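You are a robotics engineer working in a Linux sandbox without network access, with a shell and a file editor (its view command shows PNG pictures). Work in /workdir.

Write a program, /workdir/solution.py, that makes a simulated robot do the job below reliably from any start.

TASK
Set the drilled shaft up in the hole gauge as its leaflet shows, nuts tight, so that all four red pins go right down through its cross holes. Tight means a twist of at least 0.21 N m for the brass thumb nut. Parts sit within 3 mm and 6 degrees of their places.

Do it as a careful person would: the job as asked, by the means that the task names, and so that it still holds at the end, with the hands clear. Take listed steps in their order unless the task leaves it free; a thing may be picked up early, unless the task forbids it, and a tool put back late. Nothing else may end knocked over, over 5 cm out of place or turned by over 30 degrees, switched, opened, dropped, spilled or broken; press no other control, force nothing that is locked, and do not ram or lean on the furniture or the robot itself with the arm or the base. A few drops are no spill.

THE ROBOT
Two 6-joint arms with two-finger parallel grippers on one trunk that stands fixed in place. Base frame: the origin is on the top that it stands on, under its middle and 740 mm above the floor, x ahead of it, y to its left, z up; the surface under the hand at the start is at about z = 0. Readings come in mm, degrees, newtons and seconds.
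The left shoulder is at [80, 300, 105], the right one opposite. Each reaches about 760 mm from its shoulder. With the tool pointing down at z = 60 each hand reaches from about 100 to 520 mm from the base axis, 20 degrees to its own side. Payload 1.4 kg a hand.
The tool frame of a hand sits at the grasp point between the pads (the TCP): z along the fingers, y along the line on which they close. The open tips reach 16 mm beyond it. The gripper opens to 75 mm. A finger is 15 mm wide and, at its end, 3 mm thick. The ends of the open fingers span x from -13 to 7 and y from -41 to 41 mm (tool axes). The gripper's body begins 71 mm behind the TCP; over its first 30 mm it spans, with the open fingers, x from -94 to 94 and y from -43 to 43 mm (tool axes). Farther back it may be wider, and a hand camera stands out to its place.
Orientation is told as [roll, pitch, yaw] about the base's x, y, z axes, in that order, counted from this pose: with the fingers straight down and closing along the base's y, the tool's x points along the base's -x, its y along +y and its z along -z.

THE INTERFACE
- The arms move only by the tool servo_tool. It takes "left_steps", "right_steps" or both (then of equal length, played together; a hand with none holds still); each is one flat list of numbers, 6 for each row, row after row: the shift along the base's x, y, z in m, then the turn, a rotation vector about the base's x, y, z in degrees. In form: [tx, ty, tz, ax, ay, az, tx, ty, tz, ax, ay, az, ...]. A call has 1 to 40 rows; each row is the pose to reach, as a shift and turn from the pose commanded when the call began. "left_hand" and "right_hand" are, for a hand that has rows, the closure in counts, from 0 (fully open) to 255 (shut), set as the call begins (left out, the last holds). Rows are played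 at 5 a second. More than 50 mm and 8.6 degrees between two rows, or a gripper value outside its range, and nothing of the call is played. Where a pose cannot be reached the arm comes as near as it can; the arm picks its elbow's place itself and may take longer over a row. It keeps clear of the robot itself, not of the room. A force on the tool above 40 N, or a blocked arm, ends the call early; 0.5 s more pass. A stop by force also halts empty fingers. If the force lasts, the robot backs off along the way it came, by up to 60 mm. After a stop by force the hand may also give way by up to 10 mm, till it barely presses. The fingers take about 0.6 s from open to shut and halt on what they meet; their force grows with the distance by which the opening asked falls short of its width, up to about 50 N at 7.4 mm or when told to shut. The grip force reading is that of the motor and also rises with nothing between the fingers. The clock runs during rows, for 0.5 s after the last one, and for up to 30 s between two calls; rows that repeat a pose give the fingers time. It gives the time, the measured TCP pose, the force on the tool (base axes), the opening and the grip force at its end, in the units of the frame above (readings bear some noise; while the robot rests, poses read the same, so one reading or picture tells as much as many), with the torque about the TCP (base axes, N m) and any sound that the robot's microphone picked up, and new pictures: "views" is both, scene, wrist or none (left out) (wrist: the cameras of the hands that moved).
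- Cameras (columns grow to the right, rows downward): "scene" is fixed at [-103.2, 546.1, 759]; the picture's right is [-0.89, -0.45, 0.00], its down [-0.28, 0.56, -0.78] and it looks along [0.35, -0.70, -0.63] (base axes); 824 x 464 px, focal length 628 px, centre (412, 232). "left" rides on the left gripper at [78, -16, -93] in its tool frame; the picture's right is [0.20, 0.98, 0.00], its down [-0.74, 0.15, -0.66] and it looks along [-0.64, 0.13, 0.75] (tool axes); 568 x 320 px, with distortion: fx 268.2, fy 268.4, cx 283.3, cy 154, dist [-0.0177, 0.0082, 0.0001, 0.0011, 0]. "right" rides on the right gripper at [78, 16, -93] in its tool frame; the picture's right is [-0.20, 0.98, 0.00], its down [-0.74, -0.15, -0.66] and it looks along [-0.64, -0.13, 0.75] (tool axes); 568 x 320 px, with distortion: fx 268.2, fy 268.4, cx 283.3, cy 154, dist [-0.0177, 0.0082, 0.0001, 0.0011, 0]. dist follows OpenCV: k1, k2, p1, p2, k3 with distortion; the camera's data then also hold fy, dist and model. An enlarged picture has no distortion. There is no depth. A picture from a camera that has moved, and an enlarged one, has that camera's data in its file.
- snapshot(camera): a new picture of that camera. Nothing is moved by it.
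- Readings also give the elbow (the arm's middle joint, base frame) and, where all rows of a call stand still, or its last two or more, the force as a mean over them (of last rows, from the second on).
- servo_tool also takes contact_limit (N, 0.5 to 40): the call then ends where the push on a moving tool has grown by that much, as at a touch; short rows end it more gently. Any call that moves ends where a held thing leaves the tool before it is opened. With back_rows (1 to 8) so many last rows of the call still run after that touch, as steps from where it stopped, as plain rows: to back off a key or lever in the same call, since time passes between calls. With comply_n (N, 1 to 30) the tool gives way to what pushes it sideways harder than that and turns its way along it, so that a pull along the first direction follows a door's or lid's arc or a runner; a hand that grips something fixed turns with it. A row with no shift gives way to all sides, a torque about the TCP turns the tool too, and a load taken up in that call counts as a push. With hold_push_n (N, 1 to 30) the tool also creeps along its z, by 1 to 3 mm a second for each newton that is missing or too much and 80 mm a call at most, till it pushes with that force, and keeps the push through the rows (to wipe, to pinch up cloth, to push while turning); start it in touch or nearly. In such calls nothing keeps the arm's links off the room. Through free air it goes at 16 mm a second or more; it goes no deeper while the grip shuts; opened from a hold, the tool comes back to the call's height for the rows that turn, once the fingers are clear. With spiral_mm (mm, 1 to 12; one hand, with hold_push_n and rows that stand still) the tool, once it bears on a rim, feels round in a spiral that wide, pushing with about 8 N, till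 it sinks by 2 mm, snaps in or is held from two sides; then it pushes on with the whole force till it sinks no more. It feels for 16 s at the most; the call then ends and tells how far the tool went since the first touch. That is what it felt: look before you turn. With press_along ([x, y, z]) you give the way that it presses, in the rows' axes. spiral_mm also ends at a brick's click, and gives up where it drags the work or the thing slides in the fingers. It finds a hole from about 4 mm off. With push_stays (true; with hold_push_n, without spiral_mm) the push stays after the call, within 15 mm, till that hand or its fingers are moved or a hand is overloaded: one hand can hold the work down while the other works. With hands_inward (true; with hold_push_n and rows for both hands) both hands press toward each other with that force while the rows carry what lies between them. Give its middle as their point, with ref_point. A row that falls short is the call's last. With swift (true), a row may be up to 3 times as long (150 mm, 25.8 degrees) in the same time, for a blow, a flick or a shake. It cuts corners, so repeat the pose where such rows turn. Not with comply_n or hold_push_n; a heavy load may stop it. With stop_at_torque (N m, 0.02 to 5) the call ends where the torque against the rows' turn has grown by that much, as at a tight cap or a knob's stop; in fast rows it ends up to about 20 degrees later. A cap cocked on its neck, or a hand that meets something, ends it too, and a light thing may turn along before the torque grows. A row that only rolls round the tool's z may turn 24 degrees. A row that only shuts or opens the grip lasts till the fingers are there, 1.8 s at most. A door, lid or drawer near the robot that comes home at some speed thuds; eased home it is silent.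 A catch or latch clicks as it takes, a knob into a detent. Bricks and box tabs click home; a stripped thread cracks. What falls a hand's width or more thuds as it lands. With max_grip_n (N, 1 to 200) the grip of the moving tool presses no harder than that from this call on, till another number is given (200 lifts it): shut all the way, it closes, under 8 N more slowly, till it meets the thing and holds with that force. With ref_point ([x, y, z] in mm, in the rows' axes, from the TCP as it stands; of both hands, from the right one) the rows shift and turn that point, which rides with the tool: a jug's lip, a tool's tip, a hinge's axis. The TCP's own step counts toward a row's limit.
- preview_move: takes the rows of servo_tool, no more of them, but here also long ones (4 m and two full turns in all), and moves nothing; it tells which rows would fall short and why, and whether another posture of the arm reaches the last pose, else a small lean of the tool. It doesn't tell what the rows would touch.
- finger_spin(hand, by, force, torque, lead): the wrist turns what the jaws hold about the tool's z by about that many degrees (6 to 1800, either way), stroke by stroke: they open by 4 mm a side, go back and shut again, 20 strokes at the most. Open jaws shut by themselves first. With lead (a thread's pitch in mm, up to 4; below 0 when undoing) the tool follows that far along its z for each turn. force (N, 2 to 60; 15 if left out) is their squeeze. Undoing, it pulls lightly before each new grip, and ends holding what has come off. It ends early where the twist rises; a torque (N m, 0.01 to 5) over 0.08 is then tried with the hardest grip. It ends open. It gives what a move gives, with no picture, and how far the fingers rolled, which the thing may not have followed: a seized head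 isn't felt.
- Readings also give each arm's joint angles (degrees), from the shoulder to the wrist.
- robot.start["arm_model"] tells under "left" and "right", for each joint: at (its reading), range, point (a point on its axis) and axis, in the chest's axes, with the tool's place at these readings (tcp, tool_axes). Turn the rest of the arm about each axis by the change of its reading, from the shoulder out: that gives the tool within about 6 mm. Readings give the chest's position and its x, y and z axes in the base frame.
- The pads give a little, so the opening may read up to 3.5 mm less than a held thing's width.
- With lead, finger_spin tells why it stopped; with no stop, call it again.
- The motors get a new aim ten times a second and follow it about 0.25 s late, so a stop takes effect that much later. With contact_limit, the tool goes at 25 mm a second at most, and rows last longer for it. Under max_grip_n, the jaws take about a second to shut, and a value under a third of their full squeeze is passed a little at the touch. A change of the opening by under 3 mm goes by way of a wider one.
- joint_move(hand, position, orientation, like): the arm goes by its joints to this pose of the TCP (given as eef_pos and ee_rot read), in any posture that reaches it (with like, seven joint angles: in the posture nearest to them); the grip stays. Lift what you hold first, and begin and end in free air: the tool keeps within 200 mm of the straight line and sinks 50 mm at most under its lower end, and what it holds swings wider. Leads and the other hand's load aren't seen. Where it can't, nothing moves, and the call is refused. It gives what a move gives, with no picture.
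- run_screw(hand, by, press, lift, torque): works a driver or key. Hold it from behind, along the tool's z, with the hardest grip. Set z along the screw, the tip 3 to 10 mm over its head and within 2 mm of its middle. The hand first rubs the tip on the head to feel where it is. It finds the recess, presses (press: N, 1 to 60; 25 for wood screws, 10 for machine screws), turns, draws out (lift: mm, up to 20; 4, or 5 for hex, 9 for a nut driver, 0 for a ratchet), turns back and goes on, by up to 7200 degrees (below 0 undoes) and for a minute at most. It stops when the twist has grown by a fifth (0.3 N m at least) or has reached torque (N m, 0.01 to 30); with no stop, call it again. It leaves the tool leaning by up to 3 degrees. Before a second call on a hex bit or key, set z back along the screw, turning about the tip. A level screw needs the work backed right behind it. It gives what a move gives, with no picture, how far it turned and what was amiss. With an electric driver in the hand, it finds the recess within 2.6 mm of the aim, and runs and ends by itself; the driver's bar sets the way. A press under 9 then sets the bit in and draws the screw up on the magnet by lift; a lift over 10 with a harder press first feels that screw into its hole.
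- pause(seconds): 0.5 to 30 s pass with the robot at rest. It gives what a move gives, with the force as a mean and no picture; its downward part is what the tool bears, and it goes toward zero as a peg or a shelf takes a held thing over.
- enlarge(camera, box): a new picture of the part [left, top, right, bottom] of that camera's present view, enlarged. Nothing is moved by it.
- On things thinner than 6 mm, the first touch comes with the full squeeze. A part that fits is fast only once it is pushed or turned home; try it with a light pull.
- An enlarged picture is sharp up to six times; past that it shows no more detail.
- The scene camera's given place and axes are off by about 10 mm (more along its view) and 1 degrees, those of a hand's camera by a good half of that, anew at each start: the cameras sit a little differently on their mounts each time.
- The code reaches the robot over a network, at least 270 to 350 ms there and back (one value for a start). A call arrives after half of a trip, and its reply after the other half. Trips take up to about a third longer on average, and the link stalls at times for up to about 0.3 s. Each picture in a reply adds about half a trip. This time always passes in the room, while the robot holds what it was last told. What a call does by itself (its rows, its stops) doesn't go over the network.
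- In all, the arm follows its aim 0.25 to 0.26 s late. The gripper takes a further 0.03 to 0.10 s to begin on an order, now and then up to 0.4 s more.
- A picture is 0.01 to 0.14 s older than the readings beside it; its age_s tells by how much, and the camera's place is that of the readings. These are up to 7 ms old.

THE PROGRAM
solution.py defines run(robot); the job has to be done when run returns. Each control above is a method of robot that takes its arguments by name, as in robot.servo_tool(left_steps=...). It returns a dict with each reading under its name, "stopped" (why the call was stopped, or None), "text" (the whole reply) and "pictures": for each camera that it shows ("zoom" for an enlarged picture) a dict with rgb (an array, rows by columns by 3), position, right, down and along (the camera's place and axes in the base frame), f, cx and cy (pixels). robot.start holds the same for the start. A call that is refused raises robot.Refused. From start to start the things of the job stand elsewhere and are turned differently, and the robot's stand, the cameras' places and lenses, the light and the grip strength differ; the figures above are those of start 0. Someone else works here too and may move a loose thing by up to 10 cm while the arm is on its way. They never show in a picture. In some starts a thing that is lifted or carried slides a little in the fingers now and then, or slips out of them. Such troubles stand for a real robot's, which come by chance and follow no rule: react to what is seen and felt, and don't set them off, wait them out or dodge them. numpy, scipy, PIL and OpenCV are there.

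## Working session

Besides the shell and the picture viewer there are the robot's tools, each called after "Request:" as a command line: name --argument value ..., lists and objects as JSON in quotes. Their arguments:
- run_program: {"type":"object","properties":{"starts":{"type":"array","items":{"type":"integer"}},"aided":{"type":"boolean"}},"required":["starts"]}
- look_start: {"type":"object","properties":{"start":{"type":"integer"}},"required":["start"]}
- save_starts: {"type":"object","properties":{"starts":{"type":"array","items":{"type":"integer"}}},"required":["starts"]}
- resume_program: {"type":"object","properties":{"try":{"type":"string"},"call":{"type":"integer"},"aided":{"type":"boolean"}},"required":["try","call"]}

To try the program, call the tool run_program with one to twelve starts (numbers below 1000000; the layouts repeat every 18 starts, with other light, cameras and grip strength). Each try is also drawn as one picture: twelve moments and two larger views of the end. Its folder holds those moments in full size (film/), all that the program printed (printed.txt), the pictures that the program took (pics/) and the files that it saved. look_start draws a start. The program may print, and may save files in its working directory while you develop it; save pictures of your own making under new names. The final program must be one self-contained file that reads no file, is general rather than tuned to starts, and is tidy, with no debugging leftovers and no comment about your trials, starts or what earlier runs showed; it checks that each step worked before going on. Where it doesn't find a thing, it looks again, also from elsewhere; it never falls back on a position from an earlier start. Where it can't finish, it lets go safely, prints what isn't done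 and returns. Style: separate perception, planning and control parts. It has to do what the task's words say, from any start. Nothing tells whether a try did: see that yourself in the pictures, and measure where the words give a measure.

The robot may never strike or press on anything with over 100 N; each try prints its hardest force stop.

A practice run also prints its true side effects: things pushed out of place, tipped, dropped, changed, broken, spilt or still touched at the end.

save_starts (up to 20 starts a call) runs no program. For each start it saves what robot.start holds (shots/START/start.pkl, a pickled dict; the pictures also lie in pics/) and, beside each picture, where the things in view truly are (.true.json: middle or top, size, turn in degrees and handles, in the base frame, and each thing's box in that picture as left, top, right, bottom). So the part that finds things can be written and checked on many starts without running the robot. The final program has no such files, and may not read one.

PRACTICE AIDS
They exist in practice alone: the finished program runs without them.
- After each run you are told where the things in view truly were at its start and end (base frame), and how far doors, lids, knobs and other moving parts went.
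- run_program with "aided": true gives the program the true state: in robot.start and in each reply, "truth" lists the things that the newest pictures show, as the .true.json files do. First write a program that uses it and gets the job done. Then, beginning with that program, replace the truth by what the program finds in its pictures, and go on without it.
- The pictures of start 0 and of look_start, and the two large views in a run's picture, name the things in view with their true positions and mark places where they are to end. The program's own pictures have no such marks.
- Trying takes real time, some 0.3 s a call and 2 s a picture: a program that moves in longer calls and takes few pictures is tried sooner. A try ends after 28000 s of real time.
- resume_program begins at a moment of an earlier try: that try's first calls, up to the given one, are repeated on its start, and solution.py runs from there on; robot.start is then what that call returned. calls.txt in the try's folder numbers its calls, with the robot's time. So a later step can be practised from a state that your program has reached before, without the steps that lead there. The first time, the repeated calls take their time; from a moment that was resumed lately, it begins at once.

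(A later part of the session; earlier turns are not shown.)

Request:
run_program --starts '[147,148,151,154,157]'

```text
start 147: the program ran to its end; ended at 799 s after 322 calls; force stops 0; side effects: none; picture: runs/042_start147/film.png
truly, at the start (base frame, mm): vee block middle [158.0, 1.0, 15.0], turned 166.0 degrees; vee block middle [416.0, -62.0, 15.0], turned -116.0 degrees; drilled shaft middle [417.0, 65.0, 21.0], turned -88.0 degrees; gauge bar middle [430.0, -260.0, 6.0], turned -89.0 degrees; check pin middle [169.0, 188.0, 7.0], turned 109.0 degrees; check pin middle [351.0, 185.0, 30.0], turned 77.0 degrees; check pin middle [134.0, 98.0, 7.0], turned -144.0 degrees; check pin middle [322.0, 125.0, 30.0], turned -90.0 degrees; brass thumb nut middle [291.0, -263.0, 8.0], turned -119.0 degrees; brass thumb nut middle [233.0, -336.0, 8.0], turned 22.0 degrees; long pillar middle [382.0, 256.0, 52.0], turned 90.0 degrees; roller shaft middle [382.0, 368.0, 75.0], turned 90.0 degrees; thumb nut middle [322.0, 256.0, 16.0], turned 90.0 degrees; toothed pulley middle [322.0, 368.0, 15.0], turned 90.0 degrees; kitting board middle [292.0, 312.0, 17.0], turned -90.0 degrees; feed roller middle [262.0, 312.0, 19.0], turned 90.0 degrees
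truly, at the end (base frame, mm): vee block middle [287.0, -121.0, 33.0], turned -90.0 degrees; vee block middle [287.0, 1.0, 33.0], turned -90.0 degrees; drilled shaft middle [287.0, -60.0, 44.0], turned -90.0 degrees; gauge bar middle [286.0, -60.0, 59.0], turned -90.0 degrees; check pin middle [169.0, 188.0, 7.0], turned 109.0 degrees; check pin middle [351.0, 185.0, 30.0], turned 77.0 degrees; check pin middle [134.0, 98.0, 7.0], turned -144.0 degrees; check pin middle [322.0, 125.0, 30.0], turned -90.0 degrees; brass thumb nut middle [291.0, -263.0, 8.0], turned -119.0 degrees; brass thumb nut middle [287.0, -161.0, 73.0], turned 152.0 degrees; hole gauge base middle [287.0, -60.0, 39.0], turned -90.0 degrees; roller shaft middle [382.0, 368.0, 75.0], turned 90.0 degrees; feed unit base middle [261.0, 510.0, 63.0], turned -90.0 degrees; short sleeve middle [262.0, 368.0, 23.0], turned 90.0 degrees; toothed pulley middle [322.0, 368.0, 15.0], turned 90.0 degrees; bronze bush middle [202.0, 368.0, 17.0], turned 90.0 degrees
undo peak 0.33, mean of 3 0.32, free 0.06
EXC RuntimeError('dev stop')
seated 4 clock 799.0

start 148: the program ran to its end; ended at 1348 s after 452 calls; force stops 0; side effects: none; picture: runs/042_start148/film.png
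truly, at the start (base frame, mm): vee block middle [239.0, -249.0, 15.0], turned -15.0 degrees; drilled shaft middle [427.0, 65.0, 21.0], turned -90.0 degrees; gauge bar middle [427.0, -190.0, 6.0], turned -90.0 degrees; check pin middle [117.0, 136.0, 7.0], turned -96.0 degrees; check pin middle [369.0, 157.0, 30.0], turned 81.0 degrees; check pin middle [319.0, 120.0, 30.0], turned 81.0 degrees; check pin middle [363.0, 114.0, 30.0], turned 81.0 degrees; brass thumb nut middle [348.0, -259.0, 8.0], turned 134.0 degrees; brass thumb nut middle [284.0, -318.0, 8.0], turned -166.0 degrees; long pillar middle [382.0, 256.0, 52.0], turned 90.0 degrees; roller shaft middle [382.0, 368.0, 75.0], turned 90.0 degrees; thumb nut middle [322.0, 256.0, 16.0], turned 90.0 degrees; toothed pulley middle [322.0, 368.0, 15.0], turned 90.0 degrees; kitting board middle [292.0, 312.0, 17.0], turned -90.0 degrees; feed roller middle [262.0, 312.0, 19.0], turned 90.0 degrees; short sleeve middle [262.0, 368.0, 23.0], turned 90.0 degrees
truly, at the end (base frame, mm): vee block middle [286.0, -121.0, 33.0], turned 90.0 degrees; gauge bar middle [286.0, -60.0, 59.0], turned -90.0 degrees; check pin middle [117.0, 136.0, 7.0], turned -96.0 degrees; check pin middle [369.0, 157.0, 30.0], turned 81.0 degrees; check pin middle [319.0, 120.0, 30.0], turned 81.0 degrees; check pin middle [363.0, 114.0, 30.0], turned 81.0 degrees; brass thumb nut middle [348.0, -259.0, 8.0], turned 134.0 degrees; brass thumb nut middle [287.0, -161.0, 73.0], turned 21.0 degrees; hole gauge base middle [287.0, -60.0, 39.0], turned -90.0 degrees; feed unit base middle [261.0, 510.0, 63.0], turned -90.0 degrees; roller shaft middle [382.0, 368.0, 75.0], turned 90.0 degrees; short sleeve middle [262.0, 368.0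, 23.0], turned 90.0 degrees; toothed pulley middle [322.0, 368.0, 15.0], turned 90.0 degrees; bronze bush middle [202.0, 368.0, 17.0], turned 90.0 degrees; top plate middle [381.0, 510.0, 5.0], turned -90.0 degrees; feed roller middle [262.0, 312.0, 19.0], turned 90.0 degrees
Trying again: the right arm was stopped in row 7 (right hand): the held thing left the tool; the commanded pose is now the measured one
undo peak 0.34, mean of 3 0.34, free 0.06
EXC RuntimeError('dev stop')
seated 4 clock 1347.5

start 151: the program ran to its end; ended at 776 s after 325 calls; force stops 0; side effects: none; picture: runs/042_start151/film.png
truly, at the start (base frame, mm): vee block middle [149.0, -5.0, 15.0], turned 3.0 degrees; vee block middle [342.0, -423.0, 15.0], turned -33.0 degrees; drilled shaft middle [439.0, 120.0, 21.0], turned -85.0 degrees; gauge bar middle [427.0, -182.0, 6.0], turned 102.0 degrees; check pin middle [183.0, 211.0, 30.0], turned 90.0 degrees; check pin middle [237.0, 181.0, 30.0], turned 82.0 degrees; check pin middle [178.0, 126.0, 30.0], turned 159.0 degrees; check pin middle [351.0, 143.0, 7.0], turned 31.0 degrees; brass thumb nut middle [300.0, -261.0, 8.0], turned 61.0 degrees; brass thumb nut middle [236.0, -337.0, 8.0], turned 77.0 degrees; long pillar middle [381.0, 256.0, 52.0], turned 90.0 degrees; roller shaft middle [382.0, 368.0, 75.0], turned 90.0 degrees; thumb nut middle [321.0, 256.0, 16.0], turned 90.0 degrees; toothed pulley middle [321.0, 368.0, 15.0], turned 90.0 degrees; kitting board middle [291.0, 312.0, 17.0], turned -90.0 degrees; feed roller middle [261.0, 312.0, 19.0], turned 90.0 degrees
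truly, at the end (base frame, mm): vee block middle [286.0, -121.0, 33.0], turned 90.0 degrees; vee block middle [286.0, 1.0, 33.0], turned 90.0 degrees; drilled shaft middle [286.0, -59.0, 44.0], turned -90.0 degrees; gauge bar middle [286.0, -60.0, 59.0], turned 90.0 degrees; check pin middle [183.0, 211.0, 30.0], turned 90.0 degrees; check pin middle [237.0, 181.0, 30.0], turned 82.0 degrees; check pin middle [178.0, 126.0, 30.0], turned 159.0 degrees; check pin middle [351.0, 143.0, 7.0], turned 31.0 degrees; brass thumb nut middle [300.0, -261.0, 8.0], turned 61.0 degrees; brass thumb nut middle [286.0, -161.0, 73.0], turned 177.0 degrees; hole gauge base middle [286.0, -60.0, 39.0], turned -90.0 degrees; feed unit base middle [261.0, 510.0, 63.0], turned -90.0 degrees; roller shaft middle [382.0, 368.0, 75.0], turned 90.0 degrees; short sleeve middle [261.0, 368.0, 23.0], turned 90.0 degrees; toothed pulley middle [321.0, 368.0, 15.0], turned 90.0 degrees; bronze bush middle [201.0, 368.0, 17.0], turned 90.0 degrees
undo peak 0.35, mean of 3 0.34, free 0.07
EXC RuntimeError('dev stop')
seated 4 clock 775.8

start 154: the program ran to its end; ended at 840 s after 332 calls; force stops 0; side effects: none; picture: runs/042_start154/film.png
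truly, at the start (base frame, mm): vee block middle [185.0, -234.0, 15.0], turned 62.0 degrees; vee block middle [279.0, -306.0, 15.0], turned -49.0 degrees; drilled shaft middle [415.0, 121.0, 21.0], turned -85.0 degrees; gauge bar middle [422.0, -131.0, 6.0], turned -96.0 degrees; check pin middle [117.0, 87.0, 7.0], turned -150.0 degrees; check pin middle [361.0, 234.0, 7.0], turned -172.0 degrees; check pin middle [280.0, 191.0, 30.0], turned 86.0 degrees; check pin middle [324.0, 188.0, 30.0], turned 86.0 degrees; brass thumb nut middle [268.0, -202.0, 8.0], turned -88.0 degrees; brass thumb nut middle [342.0, -257.0, 8.0], turned 89.0 degrees; long pillar middle [382.0, 306.0, 52.0], turned 90.0 degrees; thumb nut middle [322.0, 306.0, 16.0], turned 90.0 degrees; roller shaft middle [382.0, 418.0, 75.0], turned 90.0 degrees; pin holder middle [304.0, 211.0, 18.0], turned -94.0 degrees; kitting board middle [292.0, 362.0, 17.0], turned -90.0 degrees; toothed pulley middle [322.0, 418.0, 15.0], turned 90.0 degrees
truly, at the end (base frame, mm): vee block middle [288.0, -75.0, 33.0], turned 91.0 degrees; vee block middle [287.0, 47.0, 33.0], turned 91.0 degrees; drilled shaft middle [287.0, -15.0, 44.0], turned -89.0 degrees; gauge bar middle [287.0, -14.0, 59.0], turned -89.0 degrees; check pin middle [117.0, 87.0, 7.0], turned -150.0 degrees; check pin middle [361.0, 234.0, 7.0], turned -172.0 degrees; check pin middle [280.0, 191.0, 30.0], turned 86.0 degrees; check pin middle [324.0, 188.0, 30.0], turned 86.0 degrees; brass thumb nut middle [288.0, -115.0, 73.0], turned 10.0 degrees; brass thumb nut middle [342.0, -257.0, 8.0], turned 89.0 degrees; roller shaft middle [382.0, 418.0, 75.0], turned 90.0 degrees; short sleeve middle [262.0, 418.0, 23.0], turned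 90.0 degrees; hole gauge base middle [287.0, -14.0, 39.0], turned -89.0 degrees; toothed pulley middle [322.0, 418.0, 15.0], turned 90.0 degrees; bronze bush middle [202.0, 418.0, 17.0], turned 90.0 degrees; feed roller middle [262.0, 362.0, 19.0], turned 90.0 degrees
undo peak 0.34, mean of 3 0.32, free 0.09
EXC RuntimeError('dev stop')
seated 4 clock 839.4

start 157: the program ran to its end; ended at 877 s after 347 calls; force stops 0; side effects: none; picture: runs/042_start157/film.png
truly, at the start (base frame, mm): vee block middle [95.0, -25.0, 15.0], turned 60.0 degrees; vee block middle [157.0, -149.0, 15.0], turned -89.0 degrees; drilled shaft middle [432.0, 100.0, 21.0], turned -95.0 degrees; gauge bar middle [424.0, -193.0, 6.0], turned -93.0 degrees; check pin middle [224.0, 113.0, 7.0], turned -86.0 degrees; check pin middle [355.0, 192.0, 30.0], turned 96.0 degrees; check pin middle [316.0, 144.0, 30.0], turned 96.0 degrees; check pin middle [359.0, 148.0, 30.0], turned 96.0 degrees; brass thumb nut middle [254.0, -249.0, 8.0], turned -116.0 degrees; brass thumb nut middle [325.0, -288.0, 8.0], turned 12.0 degrees; long pillar middle [382.0, 256.0, 52.0], turned 90.0 degrees; roller shaft middle [382.0, 368.0, 75.0], turned 90.0 degrees; thumb nut middle [322.0, 256.0, 16.0], turned 90.0 degrees; toothed pulley middle [322.0, 368.0, 15.0], turned 90.0 degrees; kitting board middle [292.0, 312.0, 17.0], turned -90.0 degrees; feed roller middle [262.0, 312.0, 19.0], turned 90.0 degrees
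truly, at the end (base frame, mm): vee block middle [286.0, 1.0, 33.0], turned 90.0 degrees; vee block middle [286.0, -121.0, 33.0], turned -90.0 degrees; gauge bar middle [286.0, -60.0, 59.0], turned -90.0 degrees; check pin middle [224.0, 113.0, 7.0], turned -86.0 degrees; check pin middle [355.0, 192.0, 30.0], turned 96.0 degrees; check pin middle [316.0, 144.0, 30.0], turned 96.0 degrees; check pin middle [359.0, 148.0, 30.0], turned 96.0 degrees; brass thumb nut middle [286.0, -161.0, 73.0], turned -14.0 degrees; brass thumb nut middle [325.0, -288.0, 8.0], turned 12.0 degrees; hole gauge base middle [286.0, -60.0, 39.0], turned -90.0 degrees; feed unit base middle [261.0, 510.0, 63.0], turned -90.0 degrees; roller shaft middle [382.0, 368.0, 75.0], turned 90.0 degrees; short sleeve middle [262.0, 368.0, 23.0], turned 90.0 degrees; toothed pulley middle [322.0, 368.0, 15.0], turned 90.0 degrees; bronze bush middle [202.0, 368.0, 17.0], turned 90.0 degrees; top plate middle [381.0, 510.0, 5.0], turned -90.0 degrees
undo peak 0.32, mean of 3 0.31, free 0.08
EXC RuntimeError('dev stop')
seated 4 clock 876.6
```

```bash
cd /workdir; cp dev/final_041.py solution.py; cmp solution.py runs/041_start147/solution.py && echo restored; for r in runs/042_*; do echo $r; grep " twist " $r/log.txt | python3 -c "
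import sys
print([(l.split()[2],l.split('] [')[2].split(',')[2].strip(' ]')) for l in sys.stdin])" | tr -d "' "; grep " undo " $r/log.txt | tr -d ' ' | cut -c1-600; done
```

```text
restored
runs/042_start147
[(-198.2,0.19),(-200.2,0.22),(-202.7,0.36),(-205.6,0.38),(-207.9,0.47)]
794undo[(0,0.09),(0,0.22),(1,0.33),(2,0.31),(4,0.32),(6,0.28),(8,0.25),(9,0.24),(11,0.25),(13,0.19),(15,0.19),(16,0.16),(18,0.12),(19,0.15),(21,0.11),(23,0.09),(24,0.1),(26,0.1),(27,0.09),(29,0.07),(30,0.11),(32,0.07),(33,0.03),(35,0.04),(37,0.04),(38,0.06),(40,0.08),(41,0.03),(43,0.04),(44,0.03),(45,0.08),(47,0.01),(48,0.05),(50,0.07),(52,0.04),(53,0.08),(54,0.08),(56,0.04),(57,0.02),(59,0.01),(60,0.01),(62,0.07),(63,0.09),(65,0.08),(66,0.03),(68,0.12)]
runs/042_start148
[(-196.9,0.18),(-198.5,0.37),(-201.0,0.36),(-203.7,0.44),(-206.4,0.46)]
1343undo[(0,0.04),(1,0.12),(2,0.13),(3,0.2),(5,0.2),(5,0.28),(6,0.34),(8,0.34),(9,0.34),(12,0.27),(13,0.26),(14,0.25),(16,0.23),(18,0.17),(20,0.19),(21,0.19),(23,0.1),(24,0.13),(26,0.15),(28,0.09),(29,0.11),(31,0.13),(32,0.12),(34,0.06),(35,0.07),(37,0.08),(39,0.04),(40,-0.0),(42,0.06),(43,0.07),(45,0.1),(46,0.08),(48,0.01),(49,0.11),(51,0.05),(52,0.09),(54,0.05),(55,0.05),(57,0.04),(58,0.09),(60,0.05),(61,0.05),(63,0.09),(64,0.05),(66,0.07),(67,0.06)]
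runs/042_start151
[(-194.2,0.19),(-196.3,0.19),(-199.1,0.4),(-201.6,0.35),(-204.4,0.43),(-206.4,0.48)]
771undo[(0,0.09),(0,0.24),(1,0.32),(2,0.34),(4,0.35),(5,0.33),(7,0.25),(9,0.31),(11,0.25),(12,0.2),(14,0.17),(15,0.14),(17,0.15),(19,0.17),(21,0.08),(22,0.14),(24,0.15),(25,0.1),(27,0.11),(29,0.1),(30,0.07),(32,0.1),(33,0.07),(35,0.04),(36,0.05),(38,0.04),(39,0.09),(40,0.05),(42,0.05),(43,0.02),(45,0.07),(46,0.09),(48,0.1),(50,0.06),(51,0.09),(53,0.07),(54,0.09),(55,0.08),(57,0.05),(58,0.09),(60,0.09),(61,0.06),(63,0.07),(64,0.04),(66,0.11),(67,0.06)]
runs/042_start154
[(-179.9,0.12),(-181.9,0.22),(-184.3,0.32),(-187.3,0.34),(-189.7,0.41),(-192.1,0.47)]
835undo[(0,0.13),(1,0.18),(2,0.29),(3,0.29),(4,0.34),(6,0.31),(8,0.3),(9,0.31),(11,0.22),(13,0.23),(14,0.17),(16,0.18),(17,0.19),(19,0.14),(21,0.16),(22,0.16),(24,0.14),(26,0.11),(27,0.14),(29,0.11),(30,0.09),(32,0.1),(33,0.12),(35,0.03),(36,0.07),(38,0.06),(39,0.05),(41,0.13),(42,0.09),(44,0.05),(45,0.08),(47,0.08),(48,0.08),(50,0.05),(51,0.11),(53,0.08),(54,0.1),(56,0.1),(57,0.08),(59,0.09),(60,0.08),(62,0.12),(63,0.11),(65,0.07),(66,0.05),(68,0.08)]
runs/042_start157
[(-197.9,0.16),(-199.8,0.28),(-202.6,0.34),(-205.3,0.45),(-207.7,0.44)]
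872undo[(0,0.11),(0,0.2),(1,0.32),(3,0.32),(5,0.29),(6,0.2),(8,0.23),(9,0.16),(11,0.17),(13,0.14),(15,0.15),(16,0.15),(18,0.17),(19,0.14),(21,0.15),(23,0.16),(24,0.1),(26,0.14),(27,0.06),(29,0.08),(31,0.08),(32,0.11),(33,0.02),(35,0.08),(36,0.07),(38,0.04),(39,0.06),(41,0.06),(43,0.06),(44,0.08),(45,0.09),(47,0.07),(48,0.08),(50,0.06),(51,0.07),(53,0.07),(54,0.06),(56,0.07),(57,0.06),(59,0.06),(60,0.07),(62,0.09),(63,0.07),(65,0.08),(66,0.1),(68,0.11)]
```

```bash
cd /workdir; cmp solution.py runs/041_start147/solution.py && echo "final file in place"; ls -d runs/04*; grep -n "#" solution.py | grep -v "====" | grep -v -- "----" | cut -c1-150
```

```text
final file in place
runs/040_start146
runs/041_start147
runs/041_start148
runs/041_start149
runs/041_start150
runs/041_start151
runs/041_start152
runs/041_start153
runs/041_start154
runs/041_start155
runs/041_start156
runs/041_start157
runs/041_start158
runs/042_start147
runs/042_start148
runs/042_start151
runs/042_start154
runs/042_start157
21:# Geometry and kinematics
25:DOWN = np.diag([-1.0, 1.0, -1.0])       # tool axes with the fingers straight down
26:JOINT_LOW = np.array([-148.0, -88.0, 22.0, -88.0, 2.0, -118.0])     # the elbow is kept from going straight
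179:# Perception: shapes, pictures and the fitting of shapes to edges
236:        self.creases = np.empty((0, 14))    # point, tangent, two face normals, weight, tint
462:        # Each search line is turned into a plane through the eye, so that residuals need no lens.
510:# Perception: the robot's own hands and arms
516:# Sections of a finger: place along the tool's z, far end along its x, thickness.
572:    # Joint offsets, sag of four joints per N m, move of the arm's foot, move of the camera.
580:        # Lines (end, end, distance) off which the robot keeps this hand: the arms' feet, the parked arm, trunk, mast.
585:        self.setbacks = []      # tool poses at which a step has failed
665:# The parts of the gauge: how they look, lie and may be gripped, and where they belong
668:PLATE = 18.0                    # height of the base's top
669:BAR_LEVEL = PLATE + 35          # height of the posts
673:# A way of lying: the footprint (half sizes, at a level) that a tint then fills, the poses that share it, and
674:# whether it comes only from a fall, or from being kept in a holder.
676:# A place in the gauge: how far above it the part first touches, and the points that must meet.
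855:# Perception: finding things and keeping track of them
858:CELL = 2.5          # of the maps on which footprints are sought
859:NEAR = 250          # from within this distance a picture shows a thing's details
860:ROUND = 30          # footprints shorter than this are taken as discs
861:ASLANT = 0.8        # the share of its edges that a picture must bear out for a thing in any attitude
1041:        self.hemmed_in = False      # whether the fingers have failed to get round it
1089:        self.strayed, self.upset = set(), set()     # kinds that have been lost, and that may have toppled
1090:        self.phantoms = []                          # things that a closer look did not bear out
1357:# Planning: free space, routes and viewpoints
1360:MARGIN = 3.0        # kept from the ends of the joints' ranges
1361:INWARD = 80.0       # turned farther than this by its first joint, an arm comes close to the mast
1362:CLIMB_COST = 0.03   # the clearance that a way must gain for each millimetre that it goes higher
1363:HUB = np.array([-5.0, 100, 70, 90, 0])      # the arm drawn in and high, whatever the first joint's angle
1365:FREE_SPOTS = [(0, -0.22, 1), (0, -0.36, 1), (0.5, -0.25, 1), (-0.5, -0.25, 1)]     # lines of sight past the fingers
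1569:# Planning: which hand takes which part by which grip
1572:STAND_OFF = 45.0        # the hand comes and goes along its fingers from this far
1573:HOVER = 5.0             # gap under a part while it is lined up with its seat
1574:LIFT = 12.0             # a part that stands free is taken straight up this far
1578:# A way to hold a part at one place: its awkwardness, the part's pose and how wide the fingers may open.
1580:# One carry of a thing; seat is None where it is only set down to be gripped anew, or pushed by a grip of no width.
1781:    follows = 0.5 if kind.size > 50 else 1      # a long thing turns, and its middle goes half as far
1855:# Control: one arm
1858:# The angle by which friction lets each joint rest off its command; the signs keep the TCP quiet.
1883:        self.lead = np.zeros(3)     # by which the robot's own aim lies beyond command, to make up for sag
1884:        self.astray = False         # whether the last long move ended far from its goal
1885:        self.load = None            # pose of the held thing in the tool's frame
2020:# Control: the job
2023:NUT_TORQUE = (0.40, 0.32)   # N m, as read with the wrist's friction of up to 0.1 in it: wanted, and least
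2026:MOST_LOOKS = 300            # for missing parts, in the whole job
2027:SHOVE_FORCE = 18            # N, at which a push gives up
2028:ON_STUD = 10.5              # a nut lower than this above its seat has slipped over the stud's end
2029:SQUARE = 0.96               # the cosine of the tilt beyond which a nut hangs crooked on its stud
2030:HOME = (1.6, 2.6)           # how far beside and above its seat a part may seem and count as seated
2038:        self.models = {}        # of the arms that have been calibrated
2039:        self.active = None      # the arm that is not parked
2040:        self.move = None        # the carry that was begun last
2041:        self.errand = None      # the tool pose at which the active hand is at work
2324:                # The part bears on the seat's mouth, so the pictures misjudge its distance by what it seems off that.
```

Request:
run_program --starts '[159,160,161,162,163,164,165,166,167,168,169,170]'

```text
start 159: the program ran to its end; ended at 3228 s after 776 calls; force stops 0; side effects: none; picture: runs/043_start159/film.png
truly, at the start (base frame, mm): vee block middle [271.0, -298.0, 15.0], turned -167.0 degrees; drilled shaft middle [428.0, 50.0, 21.0], turned -88.0 degrees; gauge bar middle [446.0, -302.0, 6.0], turned 96.0 degrees; check pin middle [191.0, 206.0, 7.0], turned -87.0 degrees; check pin middle [362.0, 152.0, 30.0], turned 90.0 degrees; check pin middle [318.0, 108.0, 30.0], turned 90.0 degrees; check pin middle [362.0, 108.0, 30.0], turned 90.0 degrees; brass thumb nut middle [436.0, -150.0, 8.0], turned 85.0 degrees; brass thumb nut middle [327.0, -279.0, 8.0], turned -68.0 degrees; long pillar middle [382.0, 256.0, 52.0], turned 90.0 degrees; roller shaft middle [382.0, 368.0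, 75.0], turned 90.0 degrees; thumb nut middle [322.0, 256.0, 16.0], turned 90.0 degrees; toothed pulley middle [322.0, 368.0, 15.0], turned 90.0 degrees; kitting board middle [292.0, 312.0, 17.0], turned -90.0 degrees; feed roller middle [262.0, 312.0, 19.0], turned 90.0 degrees; short sleeve middle [262.0, 368.0, 23.0], turned 90.0 degrees
truly, at the end (base frame, mm): vee block middle [286.0, -121.0, 33.0], turned 90.0 degrees; vee block middle [287.0, 1.0, 33.0], turned -90.0 degrees; drilled shaft middle [287.0, -60.0, 44.0], turned -90.0 degrees; gauge bar middle [159.0, 10.0, 6.0], turned 90.0 degrees; check pin middle [191.0, 206.0, 7.0], turned -87.0 degrees; check pin middle [362.0, 152.0, 30.0], turned 90.0 degrees; check pin middle [318.0, 108.0, 30.0], turned 90.0 degrees; check pin middle [362.0, 108.0, 30.0], turned 90.0 degrees; brass thumb nut middle [436.0, -150.0, 8.0], turned 85.0 degrees; brass thumb nut middle [327.0, -279.0, 8.0], turned -68.0 degrees; roller shaft middle [382.0, 368.0, 75.0], turned 90.0 degrees; short sleeve middle [262.0, 368.0, 23.0], turned 90.0 degrees; feed unit base middle [261.0, 510.0, 63.0], turned -90.0 degrees; toothed pulley middle [322.0, 368.0, 15.0], turned 90.0 degrees; bronze bush middle [202.0, 368.0, 17.0], turned 90.0 degrees; feed roller middle [262.0, 312.0, 19.0], turned 90.0 degrees
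Trying again: the right arm was stopped in row 11 (right hand): the held thing left the tool; the commanded pose is now the measured one
Trying again: the bar is not seen in the hand
Trying again: the right arm was stopped in row 11 (right hand): the held thing left the tool; the commanded pose is now the measured one
Stopping: no bar was found
Not done: bar, thumb nut 1, thumb nut 2, pin 1, pin 2, pin 3, pin 4

start 160: the program ran to its end; ended at 1435 s after 527 calls; force stops 0; side effects: none; picture: runs/043_start160/film.png
truly, at the start (base frame, mm): vee block middle [126.0, -492.0, 15.0], turned 1.0 degrees; vee block middle [261.0, -485.0, 15.0], turned -51.0 degrees; drilled shaft middle [427.0, -135.0, 21.0], turned -90.0 degrees; gauge bar middle [414.0, -389.0, 6.0], turned -94.0 degrees; check pin middle [149.0, -4.0, 7.0], turned 162.0 degrees; check pin middle [292.0, 3.0, 30.0], turned -14.0 degrees; check pin middle [103.0, -169.0, 7.0], turned -123.0 degrees; check pin middle [378.0, -78.0, 7.0], turned 158.0 degrees; brass thumb nut middle [319.0, -424.0, 8.0], turned 101.0 degrees; brass thumb nut middle [336.0, -487.0, 8.0], turned -2.0 degrees; top plate middle [382.0, 310.0, 5.0], turned -90.0 degrees; roller shaft middle [382.0, 168.0, 75.0], turned 90.0 degrees; hole gauge base middle [286.0, -260.0, 39.0], turned -90.0 degrees; roller shaft middle [382.0, 452.0, 75.0], turned 90.0 degrees; feed roller leaflet middle [570.0, 310.0, 133.0], turned -90.0 degrees; feed unit base middle [261.0, 310.0, 63.0], turned -90.0 degrees
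truly, at the end (base frame, mm): vee block middle [286.0, -199.0, 33.0], turned 90.0 degrees; vee block middle [286.0, -321.0, 33.0], turned -90.0 degrees; drilled shaft middle [286.0, -260.0, 44.0], turned -90.0 degrees; gauge bar middle [286.0, -260.0, 59.0], turned 90.0 degrees; check pin middle [286.0, -247.0, 60.0], turned 66.0 degrees; check pin middle [286.0, -273.0, 60.0], turned 91.0 degrees; check pin middle [286.0, -299.0, 60.0], turned 40.0 degrees; check pin middle [286.0, -221.0, 60.0], turned 93.0 degrees; brass thumb nut middle [286.0, -361.0, 73.0], turned 29.0 degrees; brass thumb nut middle [286.0, -159.0, 73.0], turned 70.0 degrees; top plate middle [382.0, 310.0, 5.0], turned -90.0 degrees; hole gauge base middle [286.0, -260.0, 39.0], turned -90.0 degrees; roller shaft middle [382.0, 168.0, 75.0], turned 90.0 degrees; short sleeve middle [262.0, 168.0, 23.0], turned 90.0 degrees; toothed pulley middle [322.0, 168.0, 15.0], turned 90.0 degrees; bronze bush middle [202.0, 168.0, 17.0], turned 90.0 degrees
The shaft is set up, with all four pins down.

start 161: the program ran to its end; ended at 1563 s after 588 calls; force stops 0; side effects: none; picture: runs/043_start161/film.png
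truly, at the start (base frame, mm): vee block middle [177.0, 35.0, 15.0], turned -80.0 degrees; vee block middle [212.0, -288.0, 15.0], turned 24.0 degrees; drilled shaft middle [410.0, 111.0, 21.0], turned -91.0 degrees; gauge bar middle [407.0, -158.0, 6.0], turned 87.0 degrees; check pin middle [178.0, 150.0, 7.0], turned -144.0 degrees; check pin middle [364.0, 208.0, 29.0], turned -156.0 degrees; check pin middle [174.0, 84.0, 7.0], turned 55.0 degrees; brass thumb nut middle [187.0, -204.0, 8.0], turned 44.0 degrees; brass thumb nut middle [356.0, -253.0, 8.0], turned 88.0 degrees; long pillar middle [381.0, 256.0, 52.0], turned 90.0 degrees; roller shaft middle [381.0, 368.0, 75.0], turned 90.0 degrees; thumb nut middle [321.0, 256.0, 16.0], turned 90.0 degrees; toothed pulley middle [321.0, 368.0, 15.0], turned 90.0 degrees; kitting board middle [291.0, 312.0, 17.0], turned -90.0 degrees; feed roller middle [261.0, 312.0, 19.0], turned 90.0 degrees; pin holder middle [326.0, 173.0, 18.0], turned -79.0 degrees
truly, at the end (base frame, mm): vee block middle [286.0, 1.0, 33.0], turned -90.0 degrees; vee block middle [286.0, -121.0, 33.0], turned 90.0 degrees; gauge bar middle [286.0, -60.0, 59.0], turned 90.0 degrees; check pin middle [286.0, -99.0, 60.0], turned 83.0 degrees; check pin middle [286.0, -21.0, 60.0], turned 153.0 degrees; check pin middle [287.0, -73.0, 60.0], turned 113.0 degrees; check pin middle [287.0, -47.0, 60.0], turned 36.0 degrees; brass thumb nut middle [286.0, -161.0, 73.0], turned 93.0 degrees; feed unit base middle [261.0, 510.0, 63.0], turned -90.0 degrees; roller shaft middle [381.0, 368.0, 75.0], turned 90.0 degrees; short sleeve middle [261.0, 368.0, 23.0], turned 90.0 degrees; toothed pulley middle [321.0, 368.0, 15.0], turned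 90.0 degrees; bronze bush middle [201.0, 368.0, 17.0], turned 90.0 degrees; top plate middle [381.0, 510.0, 5.0], turned -90.0 degrees; feed roller middle [261.0, 312.0, 19.0], turned 90.0 degrees; kitting board middle [291.0, 312.0, 17.0], turned -90.0 degrees
The shaft is set up, with all four pins down.

start 162: the program ran to its end; ended at 1567 s after 600 calls; force stops 0; side effects: none; picture: runs/043_start162/film.png
truly, at the start (base frame, mm): vee block middle [157.0, -589.0, 15.0], turned -4.0 degrees; vee block middle [190.0, -242.0, 15.0], turned -93.0 degrees; drilled shaft middle [424.0, -240.0, 21.0], turned -82.0 degrees; gauge bar middle [404.0, -483.0, 6.0], turned -99.0 degrees; check pin middle [372.0, -124.0, 7.0], turned -177.0 degrees; check pin middle [276.0, -177.0, 30.0], turned 96.0 degrees; check pin middle [372.0, -155.0, 7.0], turned 88.0 degrees; brass thumb nut middle [296.0, -565.0, 8.0], turned 57.0 degrees; brass thumb nut middle [350.0, -641.0, 8.0], turned 47.0 degrees; roller shaft middle [382.0, 352.0, 75.0], turned 90.0 degrees; single shaft rest middle [424.0, -240.0, 12.0], turned -82.0 degrees; toothed pulley middle [322.0, 352.0, 15.0], turned 90.0 degrees; top plate middle [382.0, 210.0, 5.0], turned -90.0 degrees; hole gauge base middle [287.0, -360.0, 39.0], turned -90.0 degrees; short sleeve middle [262.0, 352.0, 23.0], turned 90.0 degrees; long pillar middle [382.0, 464.0, 52.0], turned 90.0 degrees
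truly, at the end (base frame, mm): vee block middle [287.0, -421.0, 33.0], turned -90.0 degrees; vee block middle [287.0, -299.0, 33.0], turned -90.0 degrees; drilled shaft middle [287.0, -360.0, 44.0], turned 90.0 degrees; gauge bar middle [287.0, -360.0, 59.0], turned -90.0 degrees; check pin middle [286.0, -347.0, 60.0], turned 136.0 degrees; check pin middle [286.0, -373.0, 60.0], turned 119.0 degrees; check pin middle [286.0, -321.0, 60.0], turned 114.0 degrees; check pin middle [287.0, -399.0, 60.0], turned 162.0 degrees; brass thumb nut middle [286.0, -259.0, 73.0], turned 152.0 degrees; brass thumb nut middle [287.0, -461.0, 73.0], turned -87.0 degrees; feed roller middle [262.0, 408.0, 19.0], turned 90.0 degrees; thumb nut middle [322.0, 464.0, 16.0], turned 90.0 degrees; long pillar middle [382.0, 464.0, 52.0], turned 90.0 degrees; kitting board middle [292.0, 408.0, 17.0], turned -90.0 degrees; bronze bush middle [202.0, 464.0, 17.0], turned 90.0 degrees; feed roller middle [202.0, 408.0, 19.0], turned 90.0 degrees
Trying again: the right arm was stopped in row 11 (right hand): the held thing left the tool; the commanded pose is now the measured one
The shaft is set up, with all four pins down.

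start 163: the program ran to its end; ended at 1488 s after 546 calls; force stops 0; side effects: none; picture: runs/043_start163/film.png
truly, at the start (base frame, mm): vee block middle [245.0, -375.0, 15.0], turned 54.0 degrees; vee block middle [161.0, -71.0, 15.0], turned 151.0 degrees; drilled shaft middle [421.0, 4.0, 21.0], turned -111.0 degrees; gauge bar middle [411.0, -346.0, 6.0], turned -107.0 degrees; check pin middle [168.0, 79.0, 7.0], turned -93.0 degrees; check pin middle [336.0, 107.0, 30.0], turned 95.0 degrees; check pin middle [173.0, 30.0, 7.0], turned 37.0 degrees; check pin middle [339.0, 63.0, 30.0], turned 95.0 degrees; brass thumb nut middle [286.0, -317.0, 8.0], turned -164.0 degrees; roller shaft middle [382.0, 318.0, 75.0], turned 90.0 degrees; long pillar middle [382.0, 206.0, 52.0], turned 90.0 degrees; thumb nut middle [322.0, 206.0, 16.0], turned 90.0 degrees; kitting board middle [292.0, 262.0, 17.0], turned -90.0 degrees; feed roller middle [262.0, 262.0, 19.0], turned 90.0 degrees; top plate middle [381.0, 460.0, 5.0], turned -90.0 degrees; hole gauge leaflet middle [586.0, -184.0, 133.0], turned -90.0 degrees
truly, at the end (base frame, mm): vee block middle [286.0, -49.0, 33.0], turned 90.0 degrees; vee block middle [287.0, -171.0, 33.0], turned 90.0 degrees; gauge bar middle [286.0, -110.0, 59.0], turned -90.0 degrees; check pin middle [286.0, -149.0, 60.0], turned 78.0 degrees; check pin middle [286.0, -71.0, 60.0], turned 172.0 degrees; check pin middle [286.0, -97.0, 60.0], turned 97.0 degrees; check pin middle [286.0, -123.0, 60.0], turned -116.0 degrees; brass thumb nut middle [286.0, -211.0, 73.0], turned -101.0 degrees; brass thumb nut middle [286.0, -9.0, 73.0], turned -54.0 degrees; feed unit base middle [261.0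, 460.0, 63.0], turned -90.0 degrees; roller shaft middle [382.0, 318.0, 75.0], turned 90.0 degrees; short sleeve middle [262.0, 318.0, 23.0], turned 90.0 degrees; top plate middle [381.0, 460.0, 5.0], turned -90.0 degrees; toothed pulley middle [322.0, 318.0, 15.0], turned 90.0 degrees; bronze bush middle [202.0, 318.0, 17.0], turned 90.0 degrees; short sleeve middle [262.0, 602.0, 23.0], turned 90.0 degrees
The shaft is set up, with all four pins down.

start 164: the program ran to its end; ended at 1531 s after 554 calls; force stops 0; side effects: none; picture: runs/043_start164/film.png
truly, at the start (base frame, mm): vee block middle [167.0, 57.0, 15.0], turned 70.0 degrees; vee block middle [193.0, -267.0, 15.0], turned 148.0 degrees; drilled shaft middle [433.0, 120.0, 21.0], turned -74.0 degrees; gauge bar middle [444.0, -255.0, 6.0], turned 96.0 degrees; check pin middle [256.0, 187.0, 7.0], turned 150.0 degrees; check pin middle [345.0, 204.0, 7.0], turned 113.0 degrees; check pin middle [205.0, 108.0, 7.0], turned 117.0 degrees; check pin middle [318.0, 90.0, 7.0], turned -80.0 degrees; brass thumb nut middle [345.0, -281.0, 8.0], turned 72.0 degrees; brass thumb nut middle [372.0, -189.0, 8.0], turned 44.0 degrees; long pillar middle [382.0, 256.0, 52.0], turned 90.0 degrees; roller shaft middle [382.0, 368.0, 75.0], turned 90.0 degrees; thumb nut middle [322.0, 256.0, 16.0], turned 90.0 degrees; toothed pulley middle [322.0, 368.0, 15.0], turned 90.0 degrees; kitting board middle [292.0, 312.0, 17.0], turned -90.0 degrees; feed roller middle [262.0, 312.0, 19.0], turned 90.0 degrees
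truly, at the end (base frame, mm): vee block middle [287.0, 1.0, 33.0], turned 90.0 degrees; vee block middle [286.0, -121.0, 33.0], turned -90.0 degrees; gauge bar middle [286.0, -60.0, 59.0], turned -90.0 degrees; check pin middle [287.0, -47.0, 60.0], turned 102.0 degrees; check pin middle [286.0, -21.0, 60.0], turned 63.0 degrees; check pin middle [286.0, -99.0, 60.0], turned 91.0 degrees; check pin middle [286.0, -73.0, 60.0], turned 130.0 degrees; brass thumb nut middle [286.0, 41.0, 73.0], turned 122.0 degrees; brass thumb nut middle [287.0, -161.0, 73.0], turned 81.0 degrees; feed unit base middle [261.0, 510.0, 63.0], turned -90.0 degrees; roller shaft middle [382.0, 368.0, 75.0], turned 90.0 degrees; short sleeve middle [262.0, 368.0, 23.0], turned 90.0 degrees; toothed pulley middle [322.0, 368.0, 15.0], turned 90.0 degrees; bronze bush middle [202.0, 368.0, 17.0], turned 90.0 degrees; top plate middle [381.0, 510.0, 5.0], turned -90.0 degrees; feed roller middle [262.0, 312.0, 19.0], turned 90.0 degrees
Trying again: the fingers did not close on the pin
The shaft is set up, with all four pins down.

start 165: the program ran to its end; ended at 1513 s after 550 calls; force stops 0; side effects: none; picture: runs/043_start165/film.png
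truly, at the start (base frame, mm): vee block middle [158.0, 1.0, 15.0], turned 166.0 degrees; vee block middle [416.0, -62.0, 15.0], turned -116.0 degrees; drilled shaft middle [417.0, 65.0, 21.0], turned -88.0 degrees; gauge bar middle [430.0, -260.0, 6.0], turned -89.0 degrees; check pin middle [169.0, 188.0, 7.0], turned 109.0 degrees; check pin middle [134.0, 98.0, 7.0], turned -144.0 degrees; check pin middle [322.0, 125.0, 30.0], turned -90.0 degrees; brass thumb nut middle [291.0, -263.0, 8.0], turned -119.0 degrees; brass thumb nut middle [233.0, -336.0, 8.0], turned 22.0 degrees; long pillar middle [382.0, 256.0, 52.0], turned 90.0 degrees; roller shaft middle [382.0, 368.0, 75.0], turned 90.0 degrees; toothed pulley middle [322.0, 368.0, 15.0], turned 90.0 degrees; kitting board middle [292.0, 312.0, 17.0], turned -90.0 degrees; feed roller middle [262.0, 312.0, 19.0], turned 90.0 degrees; pin holder middle [324.0, 169.0, 18.0], turned -103.0 degrees; short sleeve middle [262.0, 368.0, 23.0], turned 90.0 degrees
truly, at the end (base frame, mm): vee block middle [286.0, -121.0, 33.0], turned -90.0 degrees; vee block middle [287.0, 1.0, 33.0], turned -90.0 degrees; gauge bar middle [286.0, -60.0, 59.0], turned -90.0 degrees; check pin middle [287.0, -47.0, 60.0], turned 72.0 degrees; check pin middle [287.0, -21.0, 60.0], turned -124.0 degrees; check pin middle [286.0, -99.0, 60.0], turned 86.0 degrees; check pin middle [286.0, -73.0, 60.0], turned 115.0 degrees; brass thumb nut middle [286.0, 41.0, 73.0], turned -84.0 degrees; brass thumb nut middle [286.0, -161.0, 73.0], turned 100.0 degrees; roller shaft middle [382.0, 368.0, 75.0], turned 90.0 degrees; short sleeve middle [262.0, 368.0, 23.0], turned 90.0 degrees; toothed pulley middle [322.0, 368.0, 15.0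], turned 90.0 degrees; feed roller middle [262.0, 312.0, 19.0], turned 90.0 degrees; kitting board middle [292.0, 312.0, 17.0], turned -90.0 degrees; feed roller middle [202.0, 312.0, 19.0], turned 90.0 degrees; feed roller leaflet middle [570.0, 510.0, 133.0], turned -90.0 degrees
Trying again: the pin is not seen between the fingers
The shaft is set up, with all four pins down.

start 166: the program ran to its end; ended at 1379 s after 543 calls; force stops 0; side effects: none; picture: runs/043_start166/film.png
truly, at the start (base frame, mm): vee block middle [372.0, -48.0, 15.0], turned 106.0 degrees; vee block middle [239.0, -249.0, 15.0], turned -15.0 degrees; drilled shaft middle [427.0, 65.0, 21.0], turned -90.0 degrees; gauge bar middle [427.0, -190.0, 6.0], turned -90.0 degrees; check pin middle [117.0, 136.0, 7.0], turned -96.0 degrees; check pin middle [369.0, 157.0, 30.0], turned 81.0 degrees; check pin middle [319.0, 120.0, 30.0], turned 81.0 degrees; check pin middle [363.0, 114.0, 30.0], turned 81.0 degrees; brass thumb nut middle [348.0, -259.0, 8.0], turned 134.0 degrees; brass thumb nut middle [284.0, -318.0, 8.0], turned -166.0 degrees; long pillar middle [382.0, 256.0, 52.0], turned 90.0 degrees; roller shaft middle [382.0, 368.0, 75.0], turned 90.0 degrees; thumb nut middle [322.0, 256.0, 16.0], turned 90.0 degrees; toothed pulley middle [322.0, 368.0, 15.0], turned 90.0 degrees; kitting board middle [292.0, 312.0, 17.0], turned -90.0 degrees; pin holder middle [344.0, 139.0, 18.0], turned -99.0 degrees
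truly, at the end (base frame, mm): vee block middle [287.0, 1.0, 33.0], turned 90.0 degrees; vee block middle [286.0, -121.0, 33.0], turned 90.0 degrees; gauge bar middle [286.0, -60.0, 59.0], turned -90.0 degrees; check pin middle [286.0, -47.0, 60.0], turned 104.0 degrees; check pin middle [287.0, -99.0, 60.0], turned 50.0 degrees; check pin middle [286.0, -73.0, 60.0], turned 47.0 degrees; check pin middle [286.0, -21.0, 60.0], turned 26.0 degrees; brass thumb nut middle [287.0, -161.0, 73.0], turned -175.0 degrees; brass thumb nut middle [286.0, 41.0, 73.0], turned -113.0 degrees; feed unit base middle [261.0, 510.0, 63.0], turned -90.0 degrees; roller shaft middle [382.0, 368.0, 75.0], turned 90.0 degrees; short sleeve middle [262.0, 368.0, 23.0], turned 90.0 degrees; toothed pulley middle [322.0, 368.0, 15.0], turned 90.0 degrees; bronze bush middle [202.0, 368.0, 17.0], turned 90.0 degrees; top plate middle [381.0, 510.0, 5.0], turned -90.0 degrees; feed roller middle [262.0, 312.0, 19.0], turned 90.0 degrees
The shaft is set up, with all four pins down.

start 167: the program ran to its end; ended at 1561 s after 561 calls; force stops 0; side effects: none; picture: runs/043_start167/film.png
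truly, at the start (base frame, mm): vee block middle [150.0, -221.0, 15.0], turned -21.0 degrees; drilled shaft middle [384.0, 157.0, 21.0], turned -102.0 degrees; gauge bar middle [401.0, -139.0, 6.0], turned -89.0 degrees; check pin middle [98.0, 176.0, 7.0], turned -25.0 degrees; check pin middle [316.0, 233.0, 7.0], turned 163.0 degrees; check pin middle [239.0, 168.0, 30.0], turned 90.0 degrees; check pin middle [300.0, 145.0, 7.0], turned -45.0 degrees; brass thumb nut middle [333.0, -119.0, 8.0], turned -18.0 degrees; brass thumb nut middle [294.0, -242.0, 8.0], turned -18.0 degrees; long pillar middle [332.0, 306.0, 52.0], turned 90.0 degrees; roller shaft middle [332.0, 418.0, 75.0], turned 90.0 degrees; thumb nut middle [272.0, 306.0, 16.0], turned 90.0 degrees; single shaft rest middle [384.0, 157.0, 12.0], turned -102.0 degrees; pin holder middle [261.0, 190.0, 18.0], turned -90.0 degrees; kitting board middle [242.0, 362.0, 17.0], turned -90.0 degrees; toothed pulley middle [272.0, 418.0, 15.0], turned 90.0 degrees
truly, at the end (base frame, mm): vee block middle [237.0, -71.0, 33.0], turned 90.0 degrees; vee block middle [236.0, 51.0, 33.0], turned 90.0 degrees; gauge bar middle [237.0, -10.0, 59.0], turned -90.0 degrees; check pin middle [236.0, 3.0, 60.0], turned 43.0 degrees; check pin middle [236.0, -23.0, 60.0], turned 139.0 degrees; check pin middle [237.0, 29.0, 60.0], turned 41.0 degrees; check pin middle [237.0, -49.0, 60.0], turned -124.0 degrees; brass thumb nut middle [237.0, -111.0, 73.0], turned -3.0 degrees; brass thumb nut middle [236.0, 91.0, 73.0], turned 13.0 degrees; roller shaft middle [332.0, 418.0, 75.0], turned 90.0 degrees; toothed pulley middle [272.0, 418.0, 15.0], turned 90.0 degrees; short sleeve middle [212.0, 418.0, 23.0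], turned 90.0 degrees; feed roller middle [212.0, 362.0, 19.0], turned 90.0 degrees; kitting board middle [242.0, 362.0, 17.0], turned -90.0 degrees; long pillar middle [331.0, 306.0, 52.0], turned 92.0 degrees; bronze bush middle [152.0, 418.0, 17.0], turned 90.0 degrees
The shaft is set up, with all four pins down.

start 168: the program ran to its end; ended at 1520 s after 559 calls; force stops 0; side effects: none; picture: runs/043_start168/film.png
truly, at the start (base frame, mm): vee block middle [397.0, -338.0, 15.0], turned -69.0 degrees; vee block middle [242.0, -255.0, 15.0], turned -19.0 degrees; drilled shaft middle [415.0, 55.0, 21.0], turned -88.0 degrees; gauge bar middle [420.0, -175.0, 6.0], turned -90.0 degrees; check pin middle [127.0, 123.0, 7.0], turned -32.0 degrees; check pin middle [333.0, 162.0, 30.0], turned 90.0 degrees; check pin middle [289.0, 118.0, 30.0], turned 90.0 degrees; brass thumb nut middle [368.0, -131.0, 8.0], turned 124.0 degrees; brass thumb nut middle [357.0, -231.0, 8.0], turned 162.0 degrees; long pillar middle [381.0, 256.0, 52.0], turned 90.0 degrees; roller shaft middle [381.0, 368.0, 75.0], turned 90.0 degrees; thumb nut middle [321.0, 256.0, 16.0], turned 90.0 degrees; toothed pulley middle [321.0, 368.0, 15.0], turned 90.0 degrees; kitting board middle [291.0, 312.0, 17.0], turned -90.0 degrees; feed roller middle [261.0, 312.0, 19.0], turned 90.0 degrees; short sleeve middle [261.0, 368.0, 23.0], turned 90.0 degrees
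truly, at the end (base frame, mm): vee block middle [286.0, 1.0, 33.0], turned 90.0 degrees; vee block middle [287.0, -121.0, 33.0], turned 90.0 degrees; gauge bar middle [286.0, -60.0, 59.0], turned -90.0 degrees; check pin middle [287.0, -73.0, 60.0], turned 89.0 degrees; check pin middle [287.0, -47.0, 60.0], turned 21.0 degrees; check pin middle [287.0, -21.0, 60.0], turned 29.0 degrees; check pin middle [287.0, -99.0, 60.0], turned 113.0 degrees; brass thumb nut middle [287.0, -161.0, 73.0], turned 142.0 degrees; brass thumb nut middle [286.0, 41.0, 73.0], turned -165.0 degrees; roller shaft middle [381.0, 368.0, 75.0], turned 90.0 degrees; feed unit base middle [261.0, 510.0, 63.0], turned -90.0 degrees; bronze bush middle [201.0, 368.0, 17.0], turned 90.0 degrees; top plate middle [381.0, 510.0, 5.0], turned -90.0 degrees; kitting board middle [291.0, 312.0, 17.0], turned -90.0 degrees; feed roller middle [201.0, 312.0, 19.0], turned 90.0 degrees; roller shaft middle [382.0, 652.0, 75.0], turned 90.0 degrees
The shaft is set up, with all four pins down.

start 169: the program ran to its end; ended at 1499 s after 530 calls; force stops 0; side effects: none; picture: runs/043_start169/film.png
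truly, at the start (base frame, mm): vee block middle [149.0, -5.0, 15.0], turned 3.0 degrees; vee block middle [342.0, -423.0, 15.0], turned -33.0 degrees; drilled shaft middle [439.0, 120.0, 21.0], turned -85.0 degrees; gauge bar middle [427.0, -182.0, 6.0], turned 102.0 degrees; check pin middle [183.0, 211.0, 30.0], turned 90.0 degrees; check pin middle [237.0, 181.0, 30.0], turned 82.0 degrees; check pin middle [178.0, 126.0, 30.0], turned 159.0 degrees; check pin middle [351.0, 143.0, 7.0], turned 31.0 degrees; brass thumb nut middle [300.0, -261.0, 8.0], turned 61.0 degrees; brass thumb nut middle [236.0, -337.0, 8.0], turned 77.0 degrees; long pillar middle [381.0, 256.0, 52.0], turned 90.0 degrees; roller shaft middle [382.0, 368.0, 75.0], turned 90.0 degrees; toothed pulley middle [321.0, 368.0, 15.0], turned 90.0 degrees; kitting board middle [291.0, 312.0, 17.0], turned -90.0 degrees; feed roller middle [261.0, 312.0, 19.0], turned 90.0 degrees; short sleeve middle [261.0, 368.0, 23.0], turned 90.0 degrees
truly, at the end (base frame, mm): vee block middle [286.0, -121.0, 33.0], turned 90.0 degrees; vee block middle [287.0, 1.0, 33.0], turned 90.0 degrees; gauge bar middle [287.0, -60.0, 59.0], turned 90.0 degrees; check pin middle [152.0, 230.0, 7.0], turned -175.0 degrees; check pin middle [287.0, -21.0, 60.0], turned 154.0 degrees; check pin middle [287.0, -73.0, 60.0], turned -163.0 degrees; check pin middle [287.0, -47.0, 60.0], turned 92.0 degrees; brass thumb nut middle [287.0, 41.0, 73.0], turned 95.0 degrees; brass thumb nut middle [286.0, -161.0, 73.0], turned 106.0 degrees; feed unit base middle [261.0, 510.0, 63.0], turned -90.0 degrees; roller shaft middle [382.0, 368.0, 75.0], turned 90.0 degrees; short sleeve middle [261.0, 368.0, 23.0], turned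 90.0 degrees; toothed pulley middle [321.0, 368.0, 15.0], turned 90.0 degrees; bronze bush middle [201.0, 368.0, 17.0], turned 90.0 degrees; top plate middle [381.0, 510.0, 5.0], turned -90.0 degrees; feed roller middle [261.0, 312.0, 19.0], turned 90.0 degrees
Trying again: no hand can bring in the pin
Trying again: no hand can bring in the pin
Trying again: no hand can bring in the pin
Trying again: no hand can bring in the pin
Trying again: no hand can bring in the pin
Trying again: no hand can bring in the pin
Trying again: no hand can bring in the pin
Trying again: no hand can bring in the pin
Trying again: no hand can bring in the pin
Trying again: no hand can bring in the pin
Trying again: no hand can bring in the pin
Trying again: no hand can bring in the pin
Trying again: no hand can bring in the pin
Trying again: no hand can bring in the pin
Trying again: no hand can bring in the pin
Stopping: too many tries at the pin 3
Not done: pin 3

start 170: the program ran to its end; ended at 1493 s after 549 calls; force stops 0; side effects: none; picture: runs/043_start170/film.png
truly, at the start (base frame, mm): vee block middle [70.0, -491.0, 15.0], turned -106.0 degrees; vee block middle [192.0, -320.0, 15.0], turned 53.0 degrees; drilled shaft middle [431.0, -205.0, 21.0], turned -91.0 degrees; gauge bar middle [428.0, -544.0, 6.0], turned -83.0 degrees; check pin middle [136.0, -129.0, 7.0], turned 179.0 degrees; check pin middle [363.0, -150.0, 30.0], turned 83.0 degrees; check pin middle [314.0, -188.0, 30.0], turned 83.0 degrees; check pin middle [379.0, -205.0, 7.0], turned -21.0 degrees; brass thumb nut middle [357.0, -594.0, 8.0], turned 170.0 degrees; brass thumb nut middle [333.0, -655.0, 8.0], turned -130.0 degrees; roller shaft middle [382.0,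 352.0, 75.0], turned 90.0 degrees; toothed pulley middle [322.0, 352.0, 15.0], turned 90.0 degrees; top plate middle [382.0, 210.0, 5.0], turned -90.0 degrees; single shaft rest middle [431.0, -205.0, 12.0], turned -90.0 degrees; hole gauge base middle [287.0, -360.0, 39.0], turned -90.0 degrees; short sleeve middle [262.0, 352.0, 23.0], turned 90.0 degrees
truly, at the end (base frame, mm): vee block middle [286.0, -299.0, 33.0], turned 90.0 degrees; vee block middle [286.0, -421.0, 33.0], turned -90.0 degrees; drilled shaft middle [286.0, -360.0, 44.0], turned 90.0 degrees; gauge bar middle [286.0, -360.0, 59.0], turned -90.0 degrees; check pin middle [286.0, -399.0, 60.0], turned 93.0 degrees; check pin middle [286.0, -373.0, 60.0], turned -28.0 degrees; check pin middle [286.0, -321.0, 60.0], turned -28.0 degrees; check pin middle [286.0, -347.0, 60.0], turned -139.0 degrees; brass thumb nut middle [286.0, -259.0, 73.0], turned -96.0 degrees; brass thumb nut middle [286.0, -461.0, 73.0], turned -175.0 degrees; feed roller middle [262.0, 408.0, 19.0], turned 90.0 degrees; thumb nut middle [322.0, 464.0, 16.0], turned 90.0 degrees; long pillar middle [382.0, 464.0, 52.0], turned 90.0 degrees; kitting board middle [292.0, 408.0, 17.0], turned -90.0 degrees; short sleeve middle [262.0, 352.0, 23.0], turned 90.0 degrees; feed roller middle [202.0, 408.0, 19.0], turned 90.0 degrees
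The shaft is set up, with all four pins down.
```

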